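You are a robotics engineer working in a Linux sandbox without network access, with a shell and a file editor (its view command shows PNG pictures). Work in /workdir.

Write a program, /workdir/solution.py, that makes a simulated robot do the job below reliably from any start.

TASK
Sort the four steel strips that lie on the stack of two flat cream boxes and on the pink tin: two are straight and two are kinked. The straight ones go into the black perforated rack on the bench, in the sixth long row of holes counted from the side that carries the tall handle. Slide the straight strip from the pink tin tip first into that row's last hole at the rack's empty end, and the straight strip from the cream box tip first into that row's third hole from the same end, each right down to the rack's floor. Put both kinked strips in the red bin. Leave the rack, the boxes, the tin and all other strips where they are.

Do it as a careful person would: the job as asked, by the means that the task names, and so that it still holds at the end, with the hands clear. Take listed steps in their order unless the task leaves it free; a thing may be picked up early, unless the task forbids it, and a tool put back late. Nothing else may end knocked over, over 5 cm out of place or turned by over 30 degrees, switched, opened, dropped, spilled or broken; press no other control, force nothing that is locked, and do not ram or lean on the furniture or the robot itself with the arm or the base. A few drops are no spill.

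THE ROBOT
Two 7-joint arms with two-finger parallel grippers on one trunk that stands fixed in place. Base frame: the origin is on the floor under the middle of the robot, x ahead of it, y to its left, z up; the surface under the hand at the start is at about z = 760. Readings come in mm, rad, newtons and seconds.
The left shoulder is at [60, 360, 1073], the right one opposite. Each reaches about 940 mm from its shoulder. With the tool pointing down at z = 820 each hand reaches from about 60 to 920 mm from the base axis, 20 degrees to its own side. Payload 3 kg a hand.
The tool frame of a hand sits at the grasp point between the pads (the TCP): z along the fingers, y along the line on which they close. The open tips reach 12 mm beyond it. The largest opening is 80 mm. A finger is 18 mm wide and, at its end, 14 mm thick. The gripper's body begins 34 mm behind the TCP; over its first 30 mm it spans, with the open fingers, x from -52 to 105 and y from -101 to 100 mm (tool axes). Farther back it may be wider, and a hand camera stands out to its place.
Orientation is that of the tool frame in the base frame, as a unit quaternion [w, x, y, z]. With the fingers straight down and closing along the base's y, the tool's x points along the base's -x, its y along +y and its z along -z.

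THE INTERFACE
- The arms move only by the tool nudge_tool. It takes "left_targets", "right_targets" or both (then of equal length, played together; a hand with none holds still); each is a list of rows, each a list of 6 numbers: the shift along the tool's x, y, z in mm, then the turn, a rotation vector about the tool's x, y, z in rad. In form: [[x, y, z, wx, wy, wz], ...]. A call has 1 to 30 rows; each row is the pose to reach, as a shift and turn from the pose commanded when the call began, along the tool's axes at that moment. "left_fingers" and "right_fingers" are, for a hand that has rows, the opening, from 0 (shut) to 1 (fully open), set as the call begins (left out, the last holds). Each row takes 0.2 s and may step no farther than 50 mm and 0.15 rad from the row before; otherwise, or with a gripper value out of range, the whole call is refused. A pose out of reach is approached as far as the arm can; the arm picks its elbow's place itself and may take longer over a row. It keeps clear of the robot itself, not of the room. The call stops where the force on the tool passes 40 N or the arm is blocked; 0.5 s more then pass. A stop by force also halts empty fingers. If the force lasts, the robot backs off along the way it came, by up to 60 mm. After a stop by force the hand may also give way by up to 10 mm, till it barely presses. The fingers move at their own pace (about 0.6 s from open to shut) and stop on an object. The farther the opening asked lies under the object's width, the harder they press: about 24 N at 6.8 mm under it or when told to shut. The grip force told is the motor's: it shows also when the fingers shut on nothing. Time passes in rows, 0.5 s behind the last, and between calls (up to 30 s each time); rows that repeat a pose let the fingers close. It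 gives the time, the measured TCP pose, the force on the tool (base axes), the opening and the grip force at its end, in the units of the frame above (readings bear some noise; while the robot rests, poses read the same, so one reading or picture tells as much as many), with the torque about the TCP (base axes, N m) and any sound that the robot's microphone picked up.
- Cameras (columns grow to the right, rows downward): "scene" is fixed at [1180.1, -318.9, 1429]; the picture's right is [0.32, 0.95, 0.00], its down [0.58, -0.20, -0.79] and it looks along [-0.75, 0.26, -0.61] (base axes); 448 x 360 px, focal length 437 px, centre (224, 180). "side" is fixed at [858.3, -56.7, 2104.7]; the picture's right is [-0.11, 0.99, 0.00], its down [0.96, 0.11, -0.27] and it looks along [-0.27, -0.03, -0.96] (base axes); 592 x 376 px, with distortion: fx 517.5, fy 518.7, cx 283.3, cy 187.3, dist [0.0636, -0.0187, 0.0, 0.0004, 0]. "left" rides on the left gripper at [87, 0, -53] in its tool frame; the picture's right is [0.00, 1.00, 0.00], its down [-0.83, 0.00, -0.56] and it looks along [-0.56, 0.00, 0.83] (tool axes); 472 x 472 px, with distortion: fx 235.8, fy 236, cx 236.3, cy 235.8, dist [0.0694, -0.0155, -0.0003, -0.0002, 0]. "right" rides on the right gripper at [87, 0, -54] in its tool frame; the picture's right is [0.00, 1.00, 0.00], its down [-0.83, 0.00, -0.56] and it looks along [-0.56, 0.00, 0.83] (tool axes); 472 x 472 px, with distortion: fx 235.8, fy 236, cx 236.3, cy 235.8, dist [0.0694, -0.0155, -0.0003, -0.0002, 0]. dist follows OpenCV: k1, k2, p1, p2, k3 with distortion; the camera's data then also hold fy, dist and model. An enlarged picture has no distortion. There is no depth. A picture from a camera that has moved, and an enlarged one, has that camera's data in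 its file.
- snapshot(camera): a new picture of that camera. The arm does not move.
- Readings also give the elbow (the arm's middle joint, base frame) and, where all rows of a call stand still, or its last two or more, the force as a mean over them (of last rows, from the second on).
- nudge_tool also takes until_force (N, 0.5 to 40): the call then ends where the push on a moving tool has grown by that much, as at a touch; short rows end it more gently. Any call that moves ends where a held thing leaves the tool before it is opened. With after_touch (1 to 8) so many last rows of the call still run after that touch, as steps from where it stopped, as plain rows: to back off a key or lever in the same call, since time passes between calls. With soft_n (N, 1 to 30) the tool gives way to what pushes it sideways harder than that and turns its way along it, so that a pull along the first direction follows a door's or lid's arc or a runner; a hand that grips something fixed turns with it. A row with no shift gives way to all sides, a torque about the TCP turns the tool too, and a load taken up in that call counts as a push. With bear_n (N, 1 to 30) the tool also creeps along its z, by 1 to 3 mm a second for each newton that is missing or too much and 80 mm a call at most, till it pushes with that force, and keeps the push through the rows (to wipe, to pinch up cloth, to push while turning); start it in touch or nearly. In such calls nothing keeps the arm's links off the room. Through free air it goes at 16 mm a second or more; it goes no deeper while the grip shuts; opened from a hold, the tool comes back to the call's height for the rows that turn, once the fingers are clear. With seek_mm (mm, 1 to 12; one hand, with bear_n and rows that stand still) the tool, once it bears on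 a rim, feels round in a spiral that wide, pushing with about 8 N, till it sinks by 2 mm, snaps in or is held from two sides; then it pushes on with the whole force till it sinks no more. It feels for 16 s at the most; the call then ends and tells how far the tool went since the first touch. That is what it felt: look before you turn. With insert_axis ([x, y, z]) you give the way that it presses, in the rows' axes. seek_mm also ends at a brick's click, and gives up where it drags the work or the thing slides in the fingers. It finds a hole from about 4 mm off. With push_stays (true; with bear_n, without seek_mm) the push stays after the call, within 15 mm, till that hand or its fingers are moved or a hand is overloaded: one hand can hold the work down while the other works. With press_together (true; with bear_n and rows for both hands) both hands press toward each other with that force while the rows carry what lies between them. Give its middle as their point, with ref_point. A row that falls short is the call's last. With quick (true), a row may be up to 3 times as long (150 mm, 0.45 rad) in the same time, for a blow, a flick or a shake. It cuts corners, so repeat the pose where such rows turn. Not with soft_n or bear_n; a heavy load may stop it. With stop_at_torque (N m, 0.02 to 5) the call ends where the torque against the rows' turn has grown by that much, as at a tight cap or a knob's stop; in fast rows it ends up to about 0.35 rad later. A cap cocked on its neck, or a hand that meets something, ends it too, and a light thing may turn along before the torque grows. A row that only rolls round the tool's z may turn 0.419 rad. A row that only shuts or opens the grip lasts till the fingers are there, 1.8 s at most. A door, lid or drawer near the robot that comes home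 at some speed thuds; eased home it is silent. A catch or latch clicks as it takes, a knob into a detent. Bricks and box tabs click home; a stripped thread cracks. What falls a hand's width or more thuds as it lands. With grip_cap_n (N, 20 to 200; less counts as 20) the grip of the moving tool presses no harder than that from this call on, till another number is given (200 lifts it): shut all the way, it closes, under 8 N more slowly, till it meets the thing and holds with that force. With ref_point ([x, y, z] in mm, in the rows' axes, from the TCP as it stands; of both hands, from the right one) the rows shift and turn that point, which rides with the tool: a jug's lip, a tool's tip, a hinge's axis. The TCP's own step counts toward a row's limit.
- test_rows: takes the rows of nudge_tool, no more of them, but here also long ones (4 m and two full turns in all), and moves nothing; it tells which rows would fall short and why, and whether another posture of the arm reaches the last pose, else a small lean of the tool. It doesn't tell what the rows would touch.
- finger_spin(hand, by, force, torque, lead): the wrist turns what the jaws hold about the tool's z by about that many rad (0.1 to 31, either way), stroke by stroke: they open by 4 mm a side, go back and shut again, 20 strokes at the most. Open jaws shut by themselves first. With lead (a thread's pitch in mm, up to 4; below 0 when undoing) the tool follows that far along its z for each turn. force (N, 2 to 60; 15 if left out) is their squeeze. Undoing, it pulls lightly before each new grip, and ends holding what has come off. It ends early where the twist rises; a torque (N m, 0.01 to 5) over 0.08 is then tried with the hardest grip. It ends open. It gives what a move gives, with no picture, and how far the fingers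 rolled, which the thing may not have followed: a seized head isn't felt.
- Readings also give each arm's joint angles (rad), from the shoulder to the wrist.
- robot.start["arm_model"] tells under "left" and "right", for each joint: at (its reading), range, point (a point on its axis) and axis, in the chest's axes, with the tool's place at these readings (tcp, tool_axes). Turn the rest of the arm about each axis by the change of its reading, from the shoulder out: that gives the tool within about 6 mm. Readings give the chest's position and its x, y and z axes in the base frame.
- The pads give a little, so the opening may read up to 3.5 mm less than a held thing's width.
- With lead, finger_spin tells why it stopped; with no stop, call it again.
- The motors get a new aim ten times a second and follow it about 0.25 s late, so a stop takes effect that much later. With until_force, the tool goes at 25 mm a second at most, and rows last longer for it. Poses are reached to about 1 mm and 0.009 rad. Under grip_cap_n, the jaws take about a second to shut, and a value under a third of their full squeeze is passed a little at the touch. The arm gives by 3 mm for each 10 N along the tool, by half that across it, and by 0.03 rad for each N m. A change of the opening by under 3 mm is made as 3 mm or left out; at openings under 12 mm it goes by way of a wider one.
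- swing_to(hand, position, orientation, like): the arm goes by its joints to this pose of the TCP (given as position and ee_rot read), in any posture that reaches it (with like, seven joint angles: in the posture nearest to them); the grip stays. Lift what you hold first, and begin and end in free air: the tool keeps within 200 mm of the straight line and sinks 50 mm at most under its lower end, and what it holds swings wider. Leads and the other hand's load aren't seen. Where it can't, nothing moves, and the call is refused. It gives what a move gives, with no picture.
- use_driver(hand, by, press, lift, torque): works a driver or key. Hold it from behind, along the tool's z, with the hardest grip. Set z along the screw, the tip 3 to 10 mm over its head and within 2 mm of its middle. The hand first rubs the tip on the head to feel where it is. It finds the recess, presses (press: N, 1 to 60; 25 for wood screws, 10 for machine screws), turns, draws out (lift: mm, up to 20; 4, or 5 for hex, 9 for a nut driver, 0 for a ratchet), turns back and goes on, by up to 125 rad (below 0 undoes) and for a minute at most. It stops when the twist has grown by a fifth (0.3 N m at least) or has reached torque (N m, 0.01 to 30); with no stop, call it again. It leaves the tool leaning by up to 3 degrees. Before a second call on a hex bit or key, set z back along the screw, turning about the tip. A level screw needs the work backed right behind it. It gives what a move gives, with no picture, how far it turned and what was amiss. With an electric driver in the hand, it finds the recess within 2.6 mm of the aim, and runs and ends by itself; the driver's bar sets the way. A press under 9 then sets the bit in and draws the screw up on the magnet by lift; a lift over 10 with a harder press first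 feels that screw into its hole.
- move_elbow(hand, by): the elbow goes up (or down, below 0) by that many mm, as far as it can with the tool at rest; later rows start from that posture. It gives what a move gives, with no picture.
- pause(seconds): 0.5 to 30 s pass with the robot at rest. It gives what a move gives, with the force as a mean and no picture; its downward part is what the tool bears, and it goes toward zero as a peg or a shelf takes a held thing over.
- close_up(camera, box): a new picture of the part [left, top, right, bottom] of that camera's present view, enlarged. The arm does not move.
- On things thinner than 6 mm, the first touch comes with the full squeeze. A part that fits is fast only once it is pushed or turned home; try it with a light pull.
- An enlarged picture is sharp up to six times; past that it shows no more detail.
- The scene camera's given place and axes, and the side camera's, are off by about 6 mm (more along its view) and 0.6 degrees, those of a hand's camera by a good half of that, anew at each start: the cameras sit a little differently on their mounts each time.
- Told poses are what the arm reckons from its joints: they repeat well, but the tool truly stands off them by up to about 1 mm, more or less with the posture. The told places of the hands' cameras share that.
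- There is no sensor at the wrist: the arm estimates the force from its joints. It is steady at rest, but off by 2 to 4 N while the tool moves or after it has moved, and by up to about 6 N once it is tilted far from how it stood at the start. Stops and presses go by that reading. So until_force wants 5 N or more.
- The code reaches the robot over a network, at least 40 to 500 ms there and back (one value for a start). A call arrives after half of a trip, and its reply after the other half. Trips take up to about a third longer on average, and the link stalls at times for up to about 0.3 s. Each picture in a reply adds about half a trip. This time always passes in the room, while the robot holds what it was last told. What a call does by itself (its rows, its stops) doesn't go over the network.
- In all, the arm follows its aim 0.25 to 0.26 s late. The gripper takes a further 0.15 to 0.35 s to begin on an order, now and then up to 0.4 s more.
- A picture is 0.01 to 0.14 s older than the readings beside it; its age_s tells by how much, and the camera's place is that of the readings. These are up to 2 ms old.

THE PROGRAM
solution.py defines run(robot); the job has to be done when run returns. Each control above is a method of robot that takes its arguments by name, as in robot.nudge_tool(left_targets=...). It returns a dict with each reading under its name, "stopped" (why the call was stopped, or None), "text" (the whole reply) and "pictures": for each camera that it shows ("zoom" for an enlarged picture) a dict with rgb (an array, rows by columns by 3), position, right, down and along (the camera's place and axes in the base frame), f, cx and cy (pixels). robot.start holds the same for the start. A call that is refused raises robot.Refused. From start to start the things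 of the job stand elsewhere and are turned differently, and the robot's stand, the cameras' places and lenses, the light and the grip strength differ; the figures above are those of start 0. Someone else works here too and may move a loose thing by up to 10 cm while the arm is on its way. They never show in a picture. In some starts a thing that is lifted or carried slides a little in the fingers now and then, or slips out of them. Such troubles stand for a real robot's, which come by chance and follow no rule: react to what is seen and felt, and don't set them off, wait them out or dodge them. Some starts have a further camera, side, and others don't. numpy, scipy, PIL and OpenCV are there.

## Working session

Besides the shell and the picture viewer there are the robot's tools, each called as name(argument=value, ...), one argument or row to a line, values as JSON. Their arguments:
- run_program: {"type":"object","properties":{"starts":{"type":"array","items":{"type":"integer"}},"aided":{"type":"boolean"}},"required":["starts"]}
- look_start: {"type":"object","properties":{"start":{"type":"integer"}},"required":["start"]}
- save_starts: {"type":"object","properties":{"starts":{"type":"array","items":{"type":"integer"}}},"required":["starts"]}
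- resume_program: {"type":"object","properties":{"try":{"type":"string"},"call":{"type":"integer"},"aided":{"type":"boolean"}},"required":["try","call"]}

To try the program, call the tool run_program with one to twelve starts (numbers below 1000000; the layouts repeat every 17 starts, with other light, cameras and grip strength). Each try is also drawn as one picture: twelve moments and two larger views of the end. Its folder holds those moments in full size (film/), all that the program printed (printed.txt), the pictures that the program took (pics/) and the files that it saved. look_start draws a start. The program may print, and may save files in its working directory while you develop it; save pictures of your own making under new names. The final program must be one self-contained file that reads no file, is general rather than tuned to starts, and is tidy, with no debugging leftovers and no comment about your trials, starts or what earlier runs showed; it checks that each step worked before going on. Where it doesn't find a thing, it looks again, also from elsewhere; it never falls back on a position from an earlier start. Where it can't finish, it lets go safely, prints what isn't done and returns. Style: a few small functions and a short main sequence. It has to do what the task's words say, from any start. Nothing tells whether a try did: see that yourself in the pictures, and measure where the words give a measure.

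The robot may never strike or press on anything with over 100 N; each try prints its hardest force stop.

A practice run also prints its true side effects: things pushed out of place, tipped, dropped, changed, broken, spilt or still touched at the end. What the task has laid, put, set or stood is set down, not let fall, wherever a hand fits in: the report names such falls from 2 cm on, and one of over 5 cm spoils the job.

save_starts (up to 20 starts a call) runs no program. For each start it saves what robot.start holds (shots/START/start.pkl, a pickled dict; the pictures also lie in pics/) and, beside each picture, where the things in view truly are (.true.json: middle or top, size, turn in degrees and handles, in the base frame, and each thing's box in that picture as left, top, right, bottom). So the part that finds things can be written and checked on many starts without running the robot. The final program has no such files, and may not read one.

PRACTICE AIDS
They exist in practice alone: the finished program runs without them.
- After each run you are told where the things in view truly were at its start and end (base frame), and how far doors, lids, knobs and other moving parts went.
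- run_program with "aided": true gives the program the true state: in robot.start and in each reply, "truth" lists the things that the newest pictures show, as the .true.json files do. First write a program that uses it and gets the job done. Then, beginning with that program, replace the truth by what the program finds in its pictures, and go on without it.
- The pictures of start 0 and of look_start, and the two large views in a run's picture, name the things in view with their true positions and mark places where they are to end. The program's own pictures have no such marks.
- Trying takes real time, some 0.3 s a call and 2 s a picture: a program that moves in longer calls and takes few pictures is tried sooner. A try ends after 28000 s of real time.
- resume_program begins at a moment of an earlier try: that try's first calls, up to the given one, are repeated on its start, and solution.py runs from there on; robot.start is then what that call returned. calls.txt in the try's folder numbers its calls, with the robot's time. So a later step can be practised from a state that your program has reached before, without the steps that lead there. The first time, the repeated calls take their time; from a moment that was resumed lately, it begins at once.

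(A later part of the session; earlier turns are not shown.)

```bash
cd /workdir; cut -c1-170 runs/010_start1001/log.txt | grep -v close_up | sed -n '1,48p;84,106p'
```

```text
1 nudge_tool t 3.1 [541.5, -247.2, 1157.9] F [-1.5, 0.7, -0.1] w 79.9 0.0  
2 swing_to t 5.7 [429.8, 130.3, 1179.9] F [0.4, 0.1, 0.4] w 79.9 0.2  
  >> find_below Spot([510.8 178.3 856. ] yaw 0.0 score 1.06)
4 swing_to t 10.4 [560.9, 178.4, 916.1] F [0.7, 0.7, -1.1] w 79.9 0.1  
  >> camera_error [0.6 3.2 0.1]
6 swing_to t 15.1 [429.7, 129.5, 1180.1] F [0.8, 0.9, -1.6] w 79.9 0.1  
  >> find_below Spot([767.2 -78.2 830. ] yaw 92.0 score 0.79)
8 swing_to t 22.3 [429.8, 129.5, 1180.0] F [0.8, 0.9, -1.4] w 79.9 0.1  
  >> find_below Spot([517.8 -46.5 877.5] yaw -90.0 score 0.74)
  >> find_strip Spot([517.8 -57.8 877.5] yaw 0.0 score 0.55)
11 swing_to t 27.9 [487.1, -57.7, 983.3] F [-0.4, 0.7, -1.2] w 79.9 0.0  
12 nudge_tool t 29.9 [467.0, -58.1, 913.8] F [-0.1, 0.9, -0.4] w 79.9 0.2  
  >> head_first Spot([518.5 -61.5 877.5] yaw 0.0 score 0.63) info=(0.000, 0.078, 0.009)
14 nudge_tool t 32.2 [467.3, -61.0, 903.3] F [0.8, 0.7, -0.4] w 19.7 0.0  
15 nudge_tool t 33.9 [467.6, -62.1, 884.0] F [0.6, 0.6, 0.7] w 19.7 0.2  
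16 nudge_tool t 37.0 [467.5, -62.1, 884.0] F [0.7, 0.7, 0.6] w 3.6 18.8  
17 nudge_tool t 38.5 [468.1, -60.8, 912.9] F [0.0, 0.2, -1.8] w 3.4 18.8  
18 nudge_tool t 40.8 [486.3, -60.6, 1033.8] F [0.0, 0.8, -0.9] w 3.4 18.6  
  >> pick [[-5.   0.   3.5] [71.4 -0.  74.8]]
19 swing_to t 44.9 [758.3, -83.2, 1019.9] F [0.6, 1.2, 0.0] w 3.4 18.3  
  >> find_rack Spot([765.1 -81.3 833. ] yaw 92.0 score 0.88)
21 swing_to t 48.4 [760.1, -84.8, 1021.0] F [-1.3, 2.1, -0.3] w 3.4 18.4  
22 nudge_tool t 50.5 [759.5, -83.7, 948.6] F [0.6, 0.8, -0.3] w 3.4 18.3  
  >> trace [[764.8 -80.9 949.8] [764.  -80.2 846.4]] score=0.728
  >> held_strip [[-5.5 -0.   3. ] [70.6  0.8 74.5]]
25 nudge_tool t 53.9 [761.2, -82.2, 944.1] F [0.9, 1.2, -0.4] w 3.4 18.8  
  >> trace [[766.1 -78.7 946.1] [767.4 -80.1 840.6]] score=0.772
  >> held_strip [[-5.4  0.7  3.2] [71.5  0.2 73.9]]
  >> aim (Spot([766.2 -80.1 829.5] yaw 92.0 score 0.63), [[-5.4  0.7  3.2] [71.5  0.2 73.9]])
28 nudge_tool t 57.3 [761.3, -84.1, 936.1] F [0.2, -0.7, 0.7] w 3.4 18.5  
29 nudge_tool t 60.2 [761.0, -83.5, 922.3] F [1.7, 0.9, -0.5] w 3.4 18.3  
  >> trace [[766.  -80.3 924.1] [766.4 -81.  826.6]] score=0.813
  >> enter True info=[ 0.3 -0.7  0. ]
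31 nudge_tool t 65.2 [761.5, -83.0, 897.2] F [-0.6, 1.4, -0.3] w 3.4 18.5  
32 nudge_tool t 66.8 [761.2, -90.0, 895.4] F [0.4, 0.7, -0.3] w 3.4 18.3  
33 nudge_tool t 69.8 [762.1, -91.1, 890.9] F [1.0, 0.3, -1.7] w 3.6 18.9 STOP stopped in row 10 (right hand): the force on the tool changed by as much as was asked; the c
  >> sink True
34 nudge_tool t 72.4 [762.2, -91.1, 890.9] F [1.0, 0.2, -2.9] w 24.5 0.0  
35 nudge_tool t 74.3 [722.3, -115.3, 928.8] F [0.3, 1.2, -1.0] w 24.5 0.1  
  >> trace [[767.7 -82.7 829.5] [772.7 -91.3 882.6]] score=0.762
37 nudge_tool t 76.6 [723.7, -115.4, 1018.6] F [-0.9, 0.2, -0.2] w 24.5 0.0  
  >> put_in_rack None
38 swing_to t 80.4 [430.4, 129.9, 1180.1] F [-0.7, 0.9, 0.9] w 24.5 0.1  
  >> find_below Spot([508.4 180.9 857.5] yaw 0.0 score 1.01)
  >> find_strip Spot([433.4 196.7 857.5] yaw 0.0 score 0.73)
41 swing_to t 86.0 [403.6, 196.7, 961.6] F [0.2, 1.7, -1.1] w 24.5 0.1  
42 nudge_tool t 88.3 [383.7, 196.4, 891.7] F [1.5, -0.2, -1.2] w 79.4 0.0  
  >> head_first Spot([434.6 194.4 857.5] yaw 361.0 score 0.75) info=(-0.500, 0.005, 0.058)
75 nudge_tool t 152.3 [390.5, 125.3, 864.9] F [1.4, -0.4, -0.1] w 3.1 18.7  
76 nudge_tool t 153.8 [388.8, 125.1, 894.1] F [0.3, 1.4, -3.0] w 3.4 17.8  
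77 nudge_tool t 156.1 [409.6, 124.8, 1014.6] F [-0.6, 1.7, -1.1] w 3.4 19.0  
  >> pick [[  7.    0.    8. ] [-96.5   0.   -6.5]]
78 swing_to t 158.5 [539.7, -300.0, 1180.1] F [-0.2, 0.6, -0.4] w 3.1 18.4  
  >> find_bin Spot([ 467.3 -330.1  760. ] yaw 130.0 score 1.87)
80 swing_to t 162.7 [491.5, -359.0, 989.7] F [1.5, -1.5, 0.4] w 3.1 19.3  
  >> find_bin Spot([ 465.1 -332.2  760. ] yaw 129.5 score 1.48)
82 nudge_tool t 164.7 [489.1, -361.0, 950.1] F [-1.1, -1.5, 0.6] w 3.1 17.9  
83 nudge_tool t 167.2 [489.4, -362.1, 835.4] F [0.4, 0.3, 1.2] w 3.1 19.0  
84 nudge_tool t 169.7 [488.9, -361.8, 804.8] F [0.8, -1.5, 0.8] w 3.1 18.1  
85 nudge_tool t 172.3 [489.1, -361.7, 804.8] F [0.9, -1.5, 0.9] w 20.2 0.0  
86 nudge_tool t 175.3 [489.8, -361.5, 985.1] F [0.5, -1.1, -2.1] w 79.9 0.2  
  >> put_in_bin None
88 swing_to t 180.3 [429.6, 130.2, 1180.1] F [-0.6, -1.2, 1.4] w 79.9 0.0  
  >> find_below Spot([510.6 181.2 857.5] yaw 0.0 score 1.07)
  >> find_strip Spot([433.4  56.7 857.5] yaw 0.0 score 0.67)
91 swing_to t 184.9 [409.2, 57.2, 964.3] F [-1.2, 0.2, 0.1] w 79.9 0.0  
92 nudge_tool t 186.8 [389.5, 56.0, 909.6] F [0.8, 0.5, 0.4] w 79.9 0.0  
94 nudge_tool t 189.4 [387.9, 55.6, 884.3] F [-0.4, -0.1, -0.6] w 49.9 0.0  
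95 nudge_tool t 191.1 [387.2, 55.2, 864.0] F [0.9, -1.0, 1.2] w 19.9 0.0  
96 nudge_tool t 194.0 [387.3, 55.1, 864.4] F [-0.8, -2.0, 1.2] w 3.6 18.4  
97 nudge_tool t 195.8 [387.1, 55.4, 894.2] F [1.0, 0.4, -1.8] w 3.6 18.5  
```

View /workdir/runs/010_start1001/film.png

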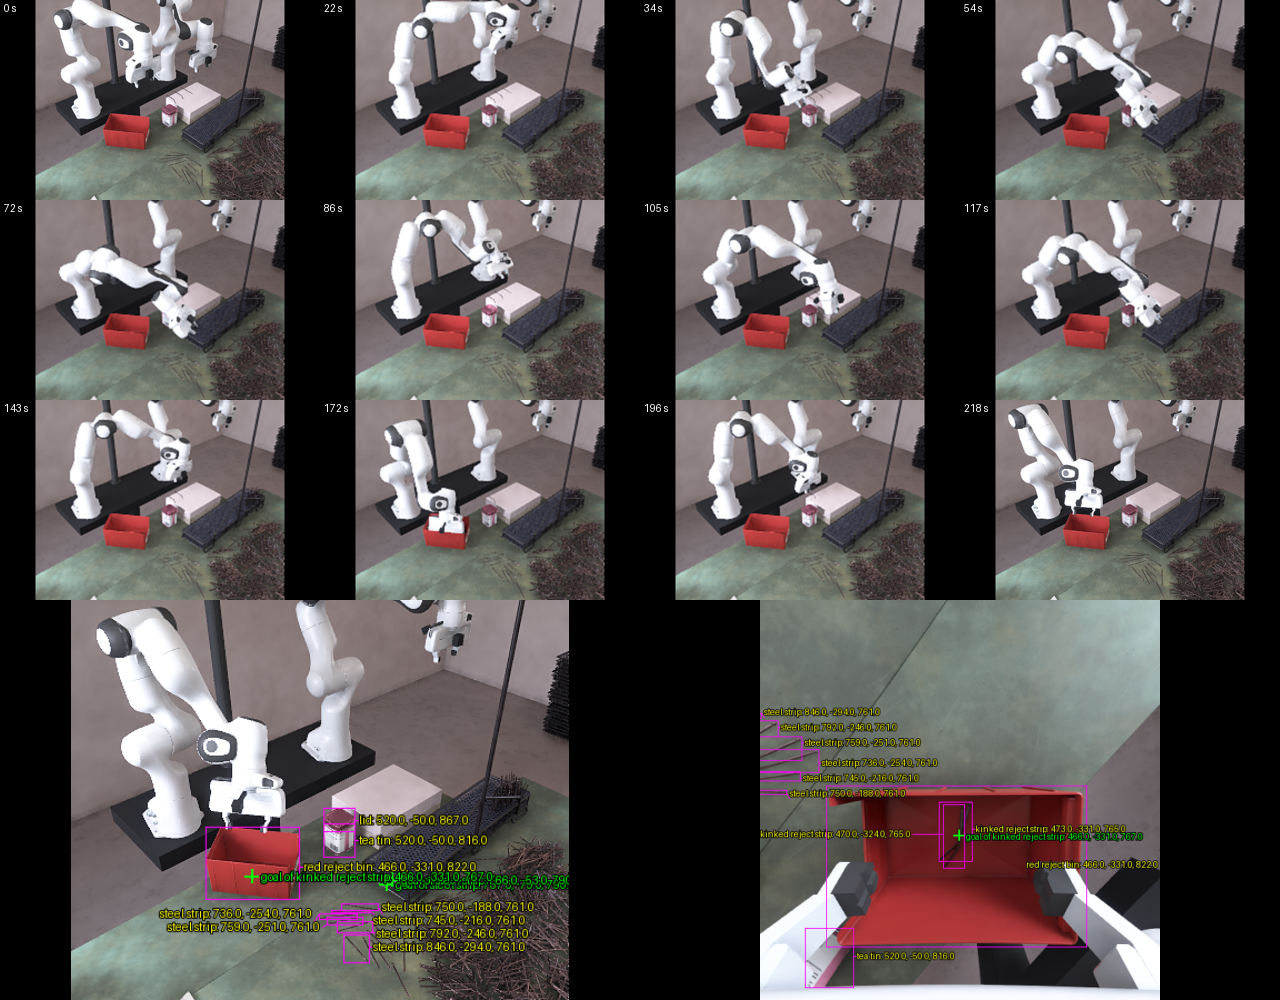

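run_program(
  starts=[1002,1003,1004,1005,1006,1007,1008,1009,1010,1011,1012,1013],
)

```text
start 1002: the program ran to its end; ended at 180 s after 105 calls; force stops 0; side effects: none; picture: runs/011_start1002/film.png
truly, at the start (base frame, mm): steel strip middle [517.0, -10.0, 877.0], turned 0.0 degrees; rack hole 48 in row 6 top [767.0, -29.0, 790.0], turned -88.0 degrees; steel strip middle [434.0, 245.0, 857.0], turned 0.0 degrees; rack hole 46 in row 6 top [766.0, -3.0, 790.0], turned -88.0 degrees; kinked reject strip middle [434.0, 95.0, 857.0], turned 0.0 degrees; red reject bin middle [581.0, -341.0, 822.0], turned 90.0 degrees; kinked reject strip middle [434.0, 165.0, 857.0], turned 0.0 degrees; lid middle [520.0, 0.0, 867.0], turned -90.0 degrees; perforated coating rack middle [746.0, 284.0, 1189.0], turned -88.0 degrees; flat packing box middle [510.0, 230.0, 832.0], turned -90.0 degrees; tea tin middle [520.0, 0.0, 816.0], turned -90.0 degrees; steel strip middle [736.0, -204.0, 761.0], turned 57.0 degrees; steel strip middle [745.0, -166.0, 761.0], turned 49.0 degrees; steel strip middle [750.0, -138.0, 761.0], turned 36.0 degrees; steel strip middle [759.0, -201.0, 761.0], turned 64.0 degrees; steel strip middle [792.0, -196.0, 761.0], turned 70.0 degrees
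truly, at the end (base frame, mm): steel strip middle [767.0, -35.0, 841.0], turned 83.0 degrees; rack hole 48 in row 6 top [767.0, -29.0, 790.0], turned -88.0 degrees; steel strip middle [772.0, 0.0, 841.0], turned -153.0 degrees; rack hole 46 in row 6 top [766.0, -3.0, 790.0], turned -88.0 degrees; kinked reject strip middle [585.0, -340.0, 765.0], turned 67.0 degrees; red reject bin middle [581.0, -341.0, 823.0], turned 90.0 degrees; kinked reject strip middle [589.0, -345.0, 765.0], turned 70.0 degrees; steel strip middle [736.0, -204.0, 761.0], turned 57.0 degrees; steel strip middle [759.0, -201.0, 761.0], turned 64.0 degrees; steel strip middle [745.0, -166.0, 761.0], turned 49.0 degrees; steel strip middle [792.0, -196.0, 761.0], turned 70.0 degrees; steel strip middle [750.0, -138.0, 761.0], turned 36.0 degrees; steel strip middle [846.0, -244.0, 761.0], turned -8.0 degrees; lid middle [520.0, 0.0, 867.0], turned -90.0 degrees; steel strip middle [882.0, -225.0, 761.0], turned -22.0 degrees; steel strip middle [875.0, -186.0, 761.0], turned -6.0 degrees

start 1003: the program ran to its end; ended at 178 s after 108 calls; force stops 0; side effects: none; picture: runs/011_start1003/film.png
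truly, at the start (base frame, mm): steel strip middle [567.0, -10.0, 877.0], turned 0.0 degrees; rack hole 48 in row 6 top [817.0, -29.0, 790.0], turned -88.0 degrees; steel strip middle [484.0, 245.0, 857.0], turned 0.0 degrees; rack hole 46 in row 6 top [816.0, -3.0, 790.0], turned -88.0 degrees; kinked reject strip middle [484.0, 95.0, 857.0], turned 0.0 degrees; red reject bin middle [633.0, -279.0, 822.0], turned 174.0 degrees; kinked reject strip middle [484.0, 165.0, 857.0], turned 0.0 degrees; lid middle [570.0, 0.0, 867.0], turned -90.0 degrees; flat packing box middle [560.0, 230.0, 832.0], turned -90.0 degrees; tea tin middle [570.0, 0.0, 816.0], turned -90.0 degrees; perforated coating rack middle [796.0, 284.0, 1189.0], turned -88.0 degrees; flat packing box middle [560.0, 230.0, 784.0], turned -90.0 degrees; steel strip middle [786.0, -204.0, 761.0], turned 57.0 degrees; steel strip middle [795.0, -166.0, 761.0], turned 49.0 degrees; steel strip middle [809.0, -201.0, 761.0], turned 64.0 degrees; steel strip middle [800.0, -138.0, 761.0], turned 36.0 degrees
truly, at the end (base frame, mm): steel strip middle [818.0, -34.0, 841.0], turned 102.0 degrees; rack hole 48 in row 6 top [817.0, -29.0, 790.0], turned -88.0 degrees; steel strip middle [822.0, 0.0, 841.0], turned -152.0 degrees; rack hole 46 in row 6 top [816.0, -3.0, 790.0], turned -88.0 degrees; kinked reject strip middle [639.0, -282.0, 765.0], turned -17.0 degrees; red reject bin middle [633.0, -279.0, 822.0], turned 174.0 degrees; kinked reject strip middle [630.0, -286.0, 765.0], turned -19.0 degrees; lid middle [570.0, 0.0, 867.0], turned -90.0 degrees; steel strip middle [786.0, -204.0, 761.0], turned 57.0 degrees; steel strip middle [809.0, -201.0, 761.0], turned 64.0 degrees; steel strip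 middle [795.0, -166.0, 761.0], turned 49.0 degrees; tea tin middle [570.0, 0.0, 816.0], turned -90.0 degrees; steel strip middle [800.0, -138.0, 761.0], turned 36.0 degrees; steel strip middle [842.0, -196.0, 761.0], turned 70.0 degrees; steel strip middle [896.0, -244.0, 761.0], turned -8.0 degrees; steel strip middle [890.0, -124.0, 761.0], turned 11.0 degrees

start 1004: the program ran to its end; ended at 173 s after 108 calls; force stops 0; side effects: none; picture: runs/011_start1004/film.png
truly, at the start (base frame, mm): steel strip middle [567.0, -10.0, 877.0], turned 0.0 degrees; rack hole 48 in row 6 top [817.0, -29.0, 790.0], turned -88.0 degrees; steel strip middle [484.0, 245.0, 857.0], turned 0.0 degrees; rack hole 46 in row 6 top [816.0, -2.0, 790.0], turned -88.0 degrees; kinked reject strip middle [484.0, 95.0, 857.0], turned 0.0 degrees; red reject bin middle [544.0, -273.0, 822.0], turned 173.0 degrees; kinked reject strip middle [484.0, 165.0, 857.0], turned 0.0 degrees; flat packing box middle [560.0, 230.0, 832.0], turned -90.0 degrees; lid middle [570.0, 0.0, 867.0], turned -90.0 degrees; flat packing box middle [560.0, 230.0, 784.0], turned -90.0 degrees; tea tin middle [570.0, 0.0, 816.0], turned -90.0 degrees; perforated coating rack middle [796.0, 284.0, 1189.0], turned -88.0 degrees; steel strip middle [786.0, -204.0, 761.0], turned 57.0 degrees; steel strip middle [795.0, -166.0, 761.0], turned 49.0 degrees; steel strip middle [800.0, -137.0, 761.0], turned 36.0 degrees
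truly, at the end (base frame, mm): steel strip middle [817.0, -34.0, 841.0], turned 99.0 degrees; rack hole 48 in row 6 top [817.0, -29.0, 790.0], turned -88.0 degrees; steel strip middle [812.0, -5.0, 842.0], turned 16.0 degrees; rack hole 46 in row 6 top [816.0, -2.0, 790.0], turned -88.0 degrees; kinked reject strip middle [543.0, -282.0, 765.0], turned -9.0 degrees; red reject bin middle [544.0, -273.0, 822.0], turned 173.0 degrees; kinked reject strip middle [541.0, -280.0, 765.0], turned -22.0 degrees; lid middle [570.0, 0.0, 867.0], turned -90.0 degrees; tea tin middle [570.0, 0.0, 816.0], turned -90.0 degrees; steel strip middle [786.0, -204.0, 761.0], turned 57.0 degrees; steel strip middle [795.0, -166.0, 761.0], turned 49.0 degrees; steel strip middle [809.0, -201.0, 761.0], turned 64.0 degrees; steel strip middle [800.0, -137.0, 761.0], turned 36.0 degrees; steel strip middle [842.0, -196.0, 761.0], turned 70.0 degrees; steel strip middle [896.0, -244.0, 761.0], turned -8.0 degrees

start 1005: the program ran to its end; ended at 177 s after 108 calls; force stops 0; side effects: none; picture: runs/011_start1005/film.png
truly, at the start (base frame, mm): steel strip middle [567.0, -10.0, 877.0], turned 0.0 degrees; rack hole 48 in row 6 top [817.0, -29.0, 790.0], turned -88.0 degrees; steel strip middle [484.0, 245.0, 857.0], turned 0.0 degrees; rack hole 46 in row 6 top [816.0, -3.0, 790.0], turned -88.0 degrees; kinked reject strip middle [484.0, 95.0, 857.0], turned 0.0 degrees; red reject bin middle [609.0, -239.0, 822.0], turned 25.0 degrees; kinked reject strip middle [484.0, 165.0, 857.0], turned 0.0 degrees; flat packing box middle [560.0, 230.0, 832.0], turned -90.0 degrees; lid middle [570.0, 0.0, 867.0], turned -90.0 degrees; flat packing box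 middle [560.0, 230.0, 784.0], turned -90.0 degrees; tea tin middle [570.0, 0.0, 816.0], turned -90.0 degrees; perforated coating rack middle [796.0, 284.0, 1189.0], turned -88.0 degrees; steel strip middle [786.0, -204.0, 761.0], turned 57.0 degrees; steel strip middle [795.0, -166.0, 761.0], turned 49.0 degrees; steel strip middle [800.0, -138.0, 761.0], turned 36.0 degrees; steel strip middle [809.0, -201.0, 761.0], turned 64.0 degrees
truly, at the end (base frame, mm): steel strip middle [817.0, -35.0, 841.0], turned 81.0 degrees; rack hole 48 in row 6 top [817.0, -29.0, 790.0], turned -88.0 degrees; steel strip middle [813.0, 2.0, 842.0], turned -59.0 degrees; rack hole 46 in row 6 top [816.0, -3.0, 790.0], turned -88.0 degrees; kinked reject strip middle [613.0, -240.0, 765.0], turned 3.0 degrees; red reject bin middle [609.0, -239.0, 822.0], turned 25.0 degrees; kinked reject strip middle [610.0, -248.0, 765.0], turned 8.0 degrees; lid middle [570.0, 0.0, 867.0], turned -90.0 degrees; tea tin middle [570.0, 0.0, 816.0], turned -90.0 degrees; steel strip middle [786.0, -204.0, 761.0], turned 57.0 degrees; steel strip middle [795.0, -166.0, 761.0], turned 49.0 degrees; steel strip middle [809.0, -201.0, 761.0], turned 64.0 degrees; steel strip middle [800.0, -138.0, 761.0], turned 36.0 degrees; steel strip middle [842.0, -196.0, 761.0], turned 70.0 degrees; steel strip middle [896.0, -244.0, 761.0], turned -8.0 degrees; steel strip middle [890.0, -124.0, 761.0], turned 11.0 degrees

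start 1006: the program ran to its end; ended at 192 s after 108 calls; force stops 0; side effects: none; picture: runs/011_start1006/film.png
truly, at the start (base frame, mm): steel strip middle [517.0, 40.0, 877.0], turned 0.0 degrees; rack hole 48 in row 6 top [767.0, 21.0, 790.0], turned -88.0 degrees; steel strip middle [434.0, 295.0, 857.0], turned 0.0 degrees; rack hole 46 in row 6 top [766.0, 47.0, 790.0], turned -88.0 degrees; kinked reject strip middle [434.0, 145.0, 857.0], turned 0.0 degrees; red reject bin middle [516.0, -327.0, 822.0], turned -102.0 degrees; kinked reject strip middle [434.0, 215.0, 857.0], turned 0.0 degrees; flat packing box middle [510.0, 280.0, 832.0], turned -90.0 degrees; lid middle [520.0, 50.0, 867.0], turned -90.0 degrees; flat packing box middle [510.0, 280.0, 784.0], turned -90.0 degrees; perforated coating rack middle [746.0, 334.0, 1189.0], turned -88.0 degrees; tea tin middle [520.0, 50.0, 816.0], turned -90.0 degrees; steel strip middle [736.0, -154.0, 761.0], turned 57.0 degrees; steel strip middle [759.0, -151.0, 761.0], turned 64.0 degrees; steel strip middle [745.0, -116.0, 761.0], turned 49.0 degrees; steel strip middle [750.0, -88.0, 761.0], turned 36.0 degrees
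truly, at the end (base frame, mm): steel strip middle [767.0, 16.0, 841.0], turned 95.0 degrees; rack hole 48 in row 6 top [767.0, 21.0, 790.0], turned -88.0 degrees; steel strip middle [772.0, 49.0, 841.0], turned -168.0 degrees; rack hole 46 in row 6 top [766.0, 47.0, 790.0], turned -88.0 degrees; kinked reject strip middle [526.0, -331.0, 765.0], turned 77.0 degrees; red reject bin middle [516.0, -327.0, 822.0], turned -102.0 degrees; kinked reject strip middle [523.0, -334.0, 765.0], turned 61.0 degrees; steel strip middle [736.0, -154.0, 761.0], turned 57.0 degrees; steel strip middle [759.0, -151.0, 761.0], turned 64.0 degrees; steel strip middle [745.0, -116.0, 761.0], turned 49.0 degrees; steel strip middle [792.0, -146.0, 761.0], turned 70.0 degrees; lid middle [520.0, 50.0, 867.0], turned -90.0 degrees; steel strip middle [750.0, -88.0, 761.0], turned 36.0 degrees; steel strip middle [846.0, -194.0, 761.0], turned -8.0 degrees

start 1007: the program ran to its end; ended at 176 s after 105 calls; force stops 0; side effects: none; picture: runs/011_start1007/film.png
truly, at the start (base frame, mm): steel strip middle [517.0, 40.0, 877.0], turned 0.0 degrees; rack hole 48 in row 6 top [767.0, 21.0, 790.0], turned -88.0 degrees; steel strip middle [434.0, 295.0, 857.0], turned 0.0 degrees; rack hole 46 in row 6 top [766.0, 47.0, 790.0], turned -88.0 degrees; kinked reject strip middle [434.0, 145.0, 857.0], turned 0.0 degrees; red reject bin middle [498.0, -329.0, 822.0], turned -20.0 degrees; kinked reject strip middle [434.0, 215.0, 857.0], turned 0.0 degrees; flat packing box middle [510.0, 280.0, 832.0], turned -90.0 degrees; lid middle [520.0, 50.0, 867.0], turned -90.0 degrees; perforated coating rack middle [746.0, 334.0, 1189.0], turned -88.0 degrees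; flat packing box middle [510.0, 280.0, 784.0], turned -90.0 degrees; steel strip middle [736.0, -154.0, 761.0], turned 57.0 degrees; tea tin middle [520.0, 50.0, 816.0], turned -90.0 degrees; steel strip middle [759.0, -151.0, 761.0], turned 64.0 degrees; steel strip middle [745.0, -116.0, 761.0], turned 49.0 degrees; steel strip middle [750.0, -88.0, 761.0], turned 36.0 degrees
truly, at the end (base frame, mm): steel strip middle [767.0, 15.0, 841.0], turned 83.0 degrees; rack hole 48 in row 6 top [767.0, 21.0, 790.0], turned -88.0 degrees; steel strip middle [762.0, 45.0, 842.0], turned 31.0 degrees; rack hole 46 in row 6 top [766.0, 47.0, 790.0], turned -88.0 degrees; kinked reject strip middle [495.0, -342.0, 765.0], turned -27.0 degrees; red reject bin middle [498.0, -329.0, 822.0], turned -20.0 degrees; kinked reject strip middle [501.0, -316.0, 765.0], turned -29.0 degrees; steel strip middle [736.0, -154.0, 761.0], turned 57.0 degrees; lid middle [520.0, 50.0, 867.0], turned -90.0 degrees; steel strip middle [759.0, -151.0, 761.0], turned 64.0 degrees; tea tin middle [520.0, 50.0, 816.0], turned -90.0 degrees; steel strip middle [745.0, -116.0, 761.0], turned 49.0 degrees; steel strip middle [750.0, -88.0, 761.0], turned 36.0 degrees; steel strip middle [792.0, -146.0, 761.0], turned 70.0 degrees

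start 1008: the program ran to its end; ended at 190 s after 102 calls; force stops 0; side effects: none; picture: runs/011_start1008/film.png
truly, at the start (base frame, mm): steel strip middle [567.0, -10.0, 877.0], turned 0.0 degrees; rack hole 48 in row 6 top [817.0, -29.0, 790.0], turned -88.0 degrees; steel strip middle [484.0, 245.0, 857.0], turned 0.0 degrees; rack hole 46 in row 6 top [816.0, -3.0, 790.0], turned -88.0 degrees; kinked reject strip middle [484.0, 95.0, 857.0], turned 0.0 degrees; red reject bin middle [515.0, -278.0, 822.0], turned -98.0 degrees; kinked reject strip middle [484.0, 165.0, 857.0], turned 0.0 degrees; flat packing box middle [560.0, 230.0, 832.0], turned -90.0 degrees; perforated coating rack middle [796.0, 284.0, 1189.0], turned -88.0 degrees; flat packing box middle [560.0, 230.0, 784.0], turned -90.0 degrees; lid middle [570.0, 0.0, 867.0], turned -90.0 degrees; tea tin middle [570.0, 0.0, 816.0], turned -90.0 degrees; steel strip middle [817.0, 430.0, 841.0], turned 32.0 degrees; steel strip middle [840.0, 411.0, 841.0], turned 152.0 degrees; steel strip middle [835.0, 421.0, 841.0], turned 92.0 degrees; steel strip middle [822.0, 441.0, 841.0], turned 92.0 degrees
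truly, at the end (base frame, mm): steel strip middle [817.0, -35.0, 841.0], turned 87.0 degrees; rack hole 48 in row 6 top [817.0, -29.0, 790.0], turned -88.0 degrees; steel strip middle [811.0, -5.0, 841.0], turned 27.0 degrees; rack hole 46 in row 6 top [816.0, -3.0, 790.0], turned -88.0 degrees; kinked reject strip middle [525.0, -283.0, 765.0], turned 79.0 degrees; red reject bin middle [515.0, -278.0, 822.0], turned -98.0 degrees; kinked reject strip middle [520.0, -285.0, 765.0], turned 53.0 degrees; lid middle [570.0, 0.0, 867.0], turned -90.0 degrees; tea tin middle [570.0, 0.0, 816.0], turned -90.0 degrees; steel strip middle [786.0, -204.0, 761.0], turned 57.0 degrees; steel strip middle [809.0, -201.0, 761.0], turned 64.0 degrees; steel strip middle [795.0, -166.0, 761.0], turned 49.0 degrees; steel strip middle [800.0, -138.0, 761.0], turned 36.0 degrees; steel strip middle [842.0, -196.0, 761.0], turned 70.0 degrees

start 1009: the program ran to its end; ended at 180 s after 108 calls; force stops 0; side effects: none; picture: runs/011_start1009/film.png
truly, at the start (base frame, mm): steel strip middle [567.0, -10.0, 877.0], turned 0.0 degrees; rack hole 48 in row 6 top [817.0, -29.0, 790.0], turned -88.0 degrees; steel strip middle [484.0, 245.0, 857.0], turned 0.0 degrees; rack hole 46 in row 6 top [816.0, -3.0, 790.0], turned -88.0 degrees; kinked reject strip middle [484.0, 95.0, 857.0], turned 0.0 degrees; red reject bin middle [535.0, -262.0, 822.0], turned -115.0 degrees; kinked reject strip middle [484.0, 165.0, 857.0], turned 0.0 degrees; flat packing box middle [560.0, 230.0, 832.0], turned -90.0 degrees; flat packing box middle [560.0, 230.0, 784.0], turned -90.0 degrees; lid middle [570.0, 0.0, 867.0], turned -90.0 degrees; tea tin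 middle [570.0, 0.0, 816.0], turned -90.0 degrees; perforated coating rack middle [796.0, 284.0, 1189.0], turned -88.0 degrees
truly, at the end (base frame, mm): steel strip middle [818.0, -33.0, 842.0], turned 103.0 degrees; rack hole 48 in row 6 top [817.0, -29.0, 790.0], turned -88.0 degrees; steel strip middle [822.0, 0.0, 841.0], turned -152.0 degrees; rack hole 46 in row 6 top [816.0, -3.0, 790.0], turned -88.0 degrees; kinked reject strip middle [537.0, -262.0, 765.0], turned 50.0 degrees; red reject bin middle [535.0, -262.0, 822.0], turned -115.0 degrees; kinked reject strip middle [540.0, -271.0, 765.0], turned 49.0 degrees; lid middle [570.0, 0.0, 867.0], turned -90.0 degrees; tea tin middle [570.0, 0.0, 816.0], turned -90.0 degrees; steel strip middle [786.0, -204.0, 761.0], turned 57.0 degrees; steel strip middle [795.0, -166.0, 761.0], turned 49.0 degrees; steel strip middle [809.0, -201.0, 761.0], turned 64.0 degrees; steel strip middle [800.0, -138.0, 761.0], turned 36.0 degrees; steel strip middle [842.0, -196.0, 761.0], turned 70.0 degrees; steel strip middle [896.0, -244.0, 761.0], turned -8.0 degrees

start 1010: the program ran to its end; ended at 41 s after 19 calls; force stops 0; side effects: stray is still touched; picture: runs/011_start1010/film.png
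truly, at the start (base frame, mm): steel strip middle [517.0, -60.0, 877.0], turned 0.0 degrees; rack hole 48 in row 6 top [767.0, -79.0, 790.0], turned -88.0 degrees; steel strip middle [434.0, 195.0, 857.0], turned 0.0 degrees; rack hole 46 in row 6 top [766.0, -52.0, 790.0], turned -88.0 degrees; kinked reject strip middle [434.0, 45.0, 857.0], turned 0.0 degrees; red reject bin middle [486.0, -460.0, 822.0], turned 90.0 degrees; kinked reject strip middle [434.0, 115.0, 857.0], turned 0.0 degrees; lid middle [520.0, -50.0, 867.0], turned -90.0 degrees; flat packing box middle [510.0, 180.0, 832.0], turned -90.0 degrees; perforated coating rack middle [746.0, 234.0, 1189.0], turned -88.0 degrees; tea tin middle [520.0, -50.0, 816.0], turned -90.0 degrees; flat packing box middle [510.0, 180.0, 784.0], turned -90.0 degrees; steel strip middle [767.0, 380.0, 841.0], turned 32.0 degrees; steel strip middle [772.0, 391.0, 841.0], turned 92.0 degrees; steel strip middle [784.0, 371.0, 841.0], turned 92.0 degrees; steel strip middle [790.0, 362.0, 841.0], turned 152.0 degrees
truly, at the end (base frame, mm): steel strip middle [538.0, -60.0, 1027.0], turned 0.0 degrees; rack hole 48 in row 6 top [767.0, -79.0, 790.0], turned -88.0 degrees; steel strip middle [434.0, 195.0, 857.0], turned 0.0 degrees; rack hole 46 in row 6 top [766.0, -52.0, 790.0], turned -88.0 degrees; kinked reject strip middle [434.0, 45.0, 857.0], turned 0.0 degrees; red reject bin middle [486.0, -460.0, 822.0], turned 90.0 degrees; kinked reject strip middle [434.0, 115.0, 857.0], turned 0.0 degrees; lid middle [520.0, -50.0, 867.0], turned -90.0 degrees; tea tin middle [520.0, -50.0, 816.0], turned -90.0 degrees; flat packing box middle [510.0, 180.0, 832.0], turned -90.0 degrees; flat packing box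 middle [510.0, 180.0, 784.0], turned -90.0 degrees; steel strip middle [750.0, -187.0, 761.0], turned 36.0 degrees; steel strip middle [745.0, -216.0, 761.0], turned 49.0 degrees; steel strip middle [736.0, -254.0, 761.0], turned 57.0 degrees; perforated coating rack middle [746.0, 234.0, 1189.0], turned -88.0 degrees; steel strip middle [759.0, -251.0, 761.0], turned 64.0 degrees
            ^^^^^^^^^^^^^^^^^^^^^^^^^^^^^^^^^^^^^^^^^^^
  File "solution.py", line 567, in f
    try: r = getattr(s.r, n)(**k)
             ~~~~~~~~~~~~~~~^^^^^
           ~~~~~~~~~~~~^^
Refused: it found no way there; nothing moved

start 1011: the program ran to its end; ended at 218 s after 108 calls; force stops 0; side effects: none; picture: runs/011_start1011/film.png
truly, at the start (base frame, mm): steel strip middle [567.0, -60.0, 877.0], turned 0.0 degrees; rack hole 48 in row 6 top [817.0, -79.0, 790.0], turned -88.0 degrees; steel strip middle [484.0, 195.0, 857.0], turned 0.0 degrees; rack hole 46 in row 6 top [816.0, -53.0, 790.0], turned -88.0 degrees; kinked reject strip middle [484.0, 45.0, 857.0], turned 0.0 degrees; red reject bin middle [623.0, -299.0, 822.0], turned 101.0 degrees; kinked reject strip middle [484.0, 115.0, 857.0], turned 0.0 degrees; lid middle [570.0, -50.0, 867.0], turned -90.0 degrees; flat packing box middle [560.0, 180.0, 832.0], turned -90.0 degrees; perforated coating rack middle [796.0, 234.0, 1189.0], turned -88.0 degrees; tea tin middle [570.0, -50.0, 816.0], turned -90.0 degrees; flat packing box middle [560.0, 180.0, 784.0], turned -90.0 degrees
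truly, at the end (base frame, mm): steel strip middle [817.0, -84.0, 841.0], turned 86.0 degrees; rack hole 48 in row 6 top [817.0, -79.0, 790.0], turned -88.0 degrees; steel strip middle [823.0, -53.0, 841.0], turned 177.0 degrees; rack hole 46 in row 6 top [816.0, -53.0, 790.0], turned -88.0 degrees; kinked reject strip middle [637.0, -298.0, 767.0], turned 107.0 degrees; red reject bin middle [623.0, -299.0, 822.0], turned 101.0 degrees; kinked reject strip middle [629.0, -291.0, 765.0], turned 102.0 degrees; steel strip middle [786.0, -254.0, 761.0], turned 57.0 degrees; steel strip middle [809.0, -251.0, 761.0], turned 64.0 degrees; steel strip middle [795.0, -216.0, 761.0], turned 49.0 degrees; lid middle [570.0, -50.0, 867.0], turned -90.0 degrees; steel strip middle [800.0, -188.0, 761.0], turned 36.0 degrees; steel strip middle [842.0, -246.0, 761.0], turned 70.0 degrees; tea tin middle [570.0, -50.0, 816.0], turned -90.0 degrees; steel strip middle [896.0, -294.0, 761.0], turned -8.0 degrees; steel strip middle [890.0, -174.0, 761.0], turned 11.0 degrees

start 1012: the program ran to its end; ended at 181 s after 105 calls; force stops 0; side effects: none; picture: runs/011_start1012/film.png
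truly, at the start (base frame, mm): steel strip middle [517.0, -10.0, 877.0], turned 0.0 degrees; rack hole 48 in row 6 top [767.0, -29.0, 790.0], turned -88.0 degrees; steel strip middle [434.0, 245.0, 857.0], turned 0.0 degrees; rack hole 46 in row 6 top [766.0, -3.0, 790.0], turned -88.0 degrees; kinked reject strip middle [434.0, 95.0, 857.0], turned 0.0 degrees; red reject bin middle [502.0, -198.0, 822.0], turned -80.0 degrees; kinked reject strip middle [434.0, 165.0, 857.0], turned 0.0 degrees; lid middle [520.0, 0.0, 867.0], turned -90.0 degrees; flat packing box middle [510.0, 230.0, 832.0], turned -90.0 degrees; perforated coating rack middle [746.0, 284.0, 1189.0], turned -88.0 degrees; tea tin middle [520.0, 0.0, 816.0], turned -90.0 degrees; flat packing box middle [510.0, 230.0, 784.0], turned -90.0 degrees; steel strip middle [736.0, -204.0, 761.0], turned 57.0 degrees; steel strip middle [745.0, -166.0, 761.0], turned 49.0 degrees; steel strip middle [759.0, -201.0, 761.0], turned 64.0 degrees; steel strip middle [750.0, -138.0, 761.0], turned 36.0 degrees
truly, at the end (base frame, mm): steel strip middle [770.0, -35.0, 841.0], turned 118.0 degrees; rack hole 48 in row 6 top [767.0, -29.0, 790.0], turned -88.0 degrees; steel strip middle [766.0, 3.0, 841.0], turned -101.0 degrees; rack hole 46 in row 6 top [766.0, -3.0, 790.0], turned -88.0 degrees; kinked reject strip middle [513.0, -196.0, 766.0], turned 97.0 degrees; red reject bin middle [502.0, -197.0, 822.0], turned -80.0 degrees; kinked reject strip middle [518.0, -197.0, 765.0], turned 117.0 degrees; lid middle [520.0, 0.0, 867.0], turned -90.0 degrees; tea tin middle [520.0, 0.0, 816.0], turned -90.0 degrees; steel strip middle [736.0, -204.0, 761.0], turned 57.0 degrees; steel strip middle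 [745.0, -166.0, 761.0], turned 49.0 degrees; steel strip middle [759.0, -201.0, 761.0], turned 64.0 degrees; steel strip middle [750.0, -138.0, 761.0], turned 36.0 degrees; steel strip middle [792.0, -196.0, 761.0], turned 70.0 degrees; steel strip middle [846.0, -244.0, 761.0], turned -8.0 degrees; steel strip middle [840.0, -124.0, 761.0], turned 11.0 degrees

start 1013: the program ran to its end; ended at 89 s after 49 calls; force stops 0; side effects: stray is still touched; picture: runs/011_start1013/film.png
truly, at the start (base frame, mm): steel strip middle [567.0, 40.0, 877.0], turned 0.0 degrees; rack hole 48 in row 6 top [817.0, 21.0, 790.0], turned -88.0 degrees; steel strip middle [484.0, 295.0, 857.0], turned 0.0 degrees; rack hole 46 in row 6 top [816.0, 47.0, 790.0], turned -88.0 degrees; kinked reject strip middle [484.0, 145.0, 857.0], turned 0.0 degrees; red reject bin middle [578.0, -354.0, 822.0], turned 41.0 degrees; kinked reject strip middle [484.0, 215.0, 857.0], turned 0.0 degrees; flat packing box middle [560.0, 280.0, 832.0], turned -90.0 degrees; lid middle [570.0, 50.0, 867.0], turned -90.0 degrees; flat packing box middle [560.0, 280.0, 784.0], turned -90.0 degrees; tea tin middle [570.0, 50.0, 816.0], turned -90.0 degrees; steel strip middle [786.0, -154.0, 761.0], turned 57.0 degrees; steel strip middle [795.0, -116.0, 761.0], turned 49.0 degrees; steel strip middle [809.0, -151.0, 761.0], turned 64.0 degrees; perforated coating rack middle [796.0, 334.0, 1189.0], turned -88.0 degrees; steel strip middle [800.0, -88.0, 761.0], turned 36.0 degrees
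truly, at the end (base frame, mm): steel strip middle [818.0, 15.0, 841.0], turned 89.0 degrees; rack hole 48 in row 6 top [817.0, 21.0, 790.0], turned -88.0 degrees; steel strip middle [503.0, 296.0, 1008.0], turned 0.0 degrees; rack hole 46 in row 6 top [816.0, 47.0, 790.0], turned -88.0 degrees; kinked reject strip middle [484.0, 145.0, 857.0], turned 0.0 degrees; red reject bin middle [578.0, -354.0, 822.0], turned 41.0 degrees; kinked reject strip middle [484.0, 215.0, 857.0], turned 0.0 degrees; flat packing box middle [560.0, 280.0, 832.0], turned -90.0 degrees; flat packing box middle [560.0, 280.0, 784.0], turned -90.0 degrees; lid middle [570.0, 50.0, 867.0], turned -90.0 degrees; tea tin middle [570.0, 50.0, 816.0], turned -90.0 degrees; perforated coating rack middle [796.0, 334.0, 1189.0], turned -88.0 degrees; steel strip middle [817.0, 480.0, 841.0], turned 32.0 degrees
            ^^^^^^^^^^^^^^^^^^^^^^^^^^^^^^^^^^^^^^^^^^^
  File "solution.py", line 567, in f
    try: r = getattr(s.r, n)(**k)
             ~~~~~~~~~~~~~~~^^^^^
           ~~~~~~~~~~~~^^
Refused: it found no way there; nothing moved
```

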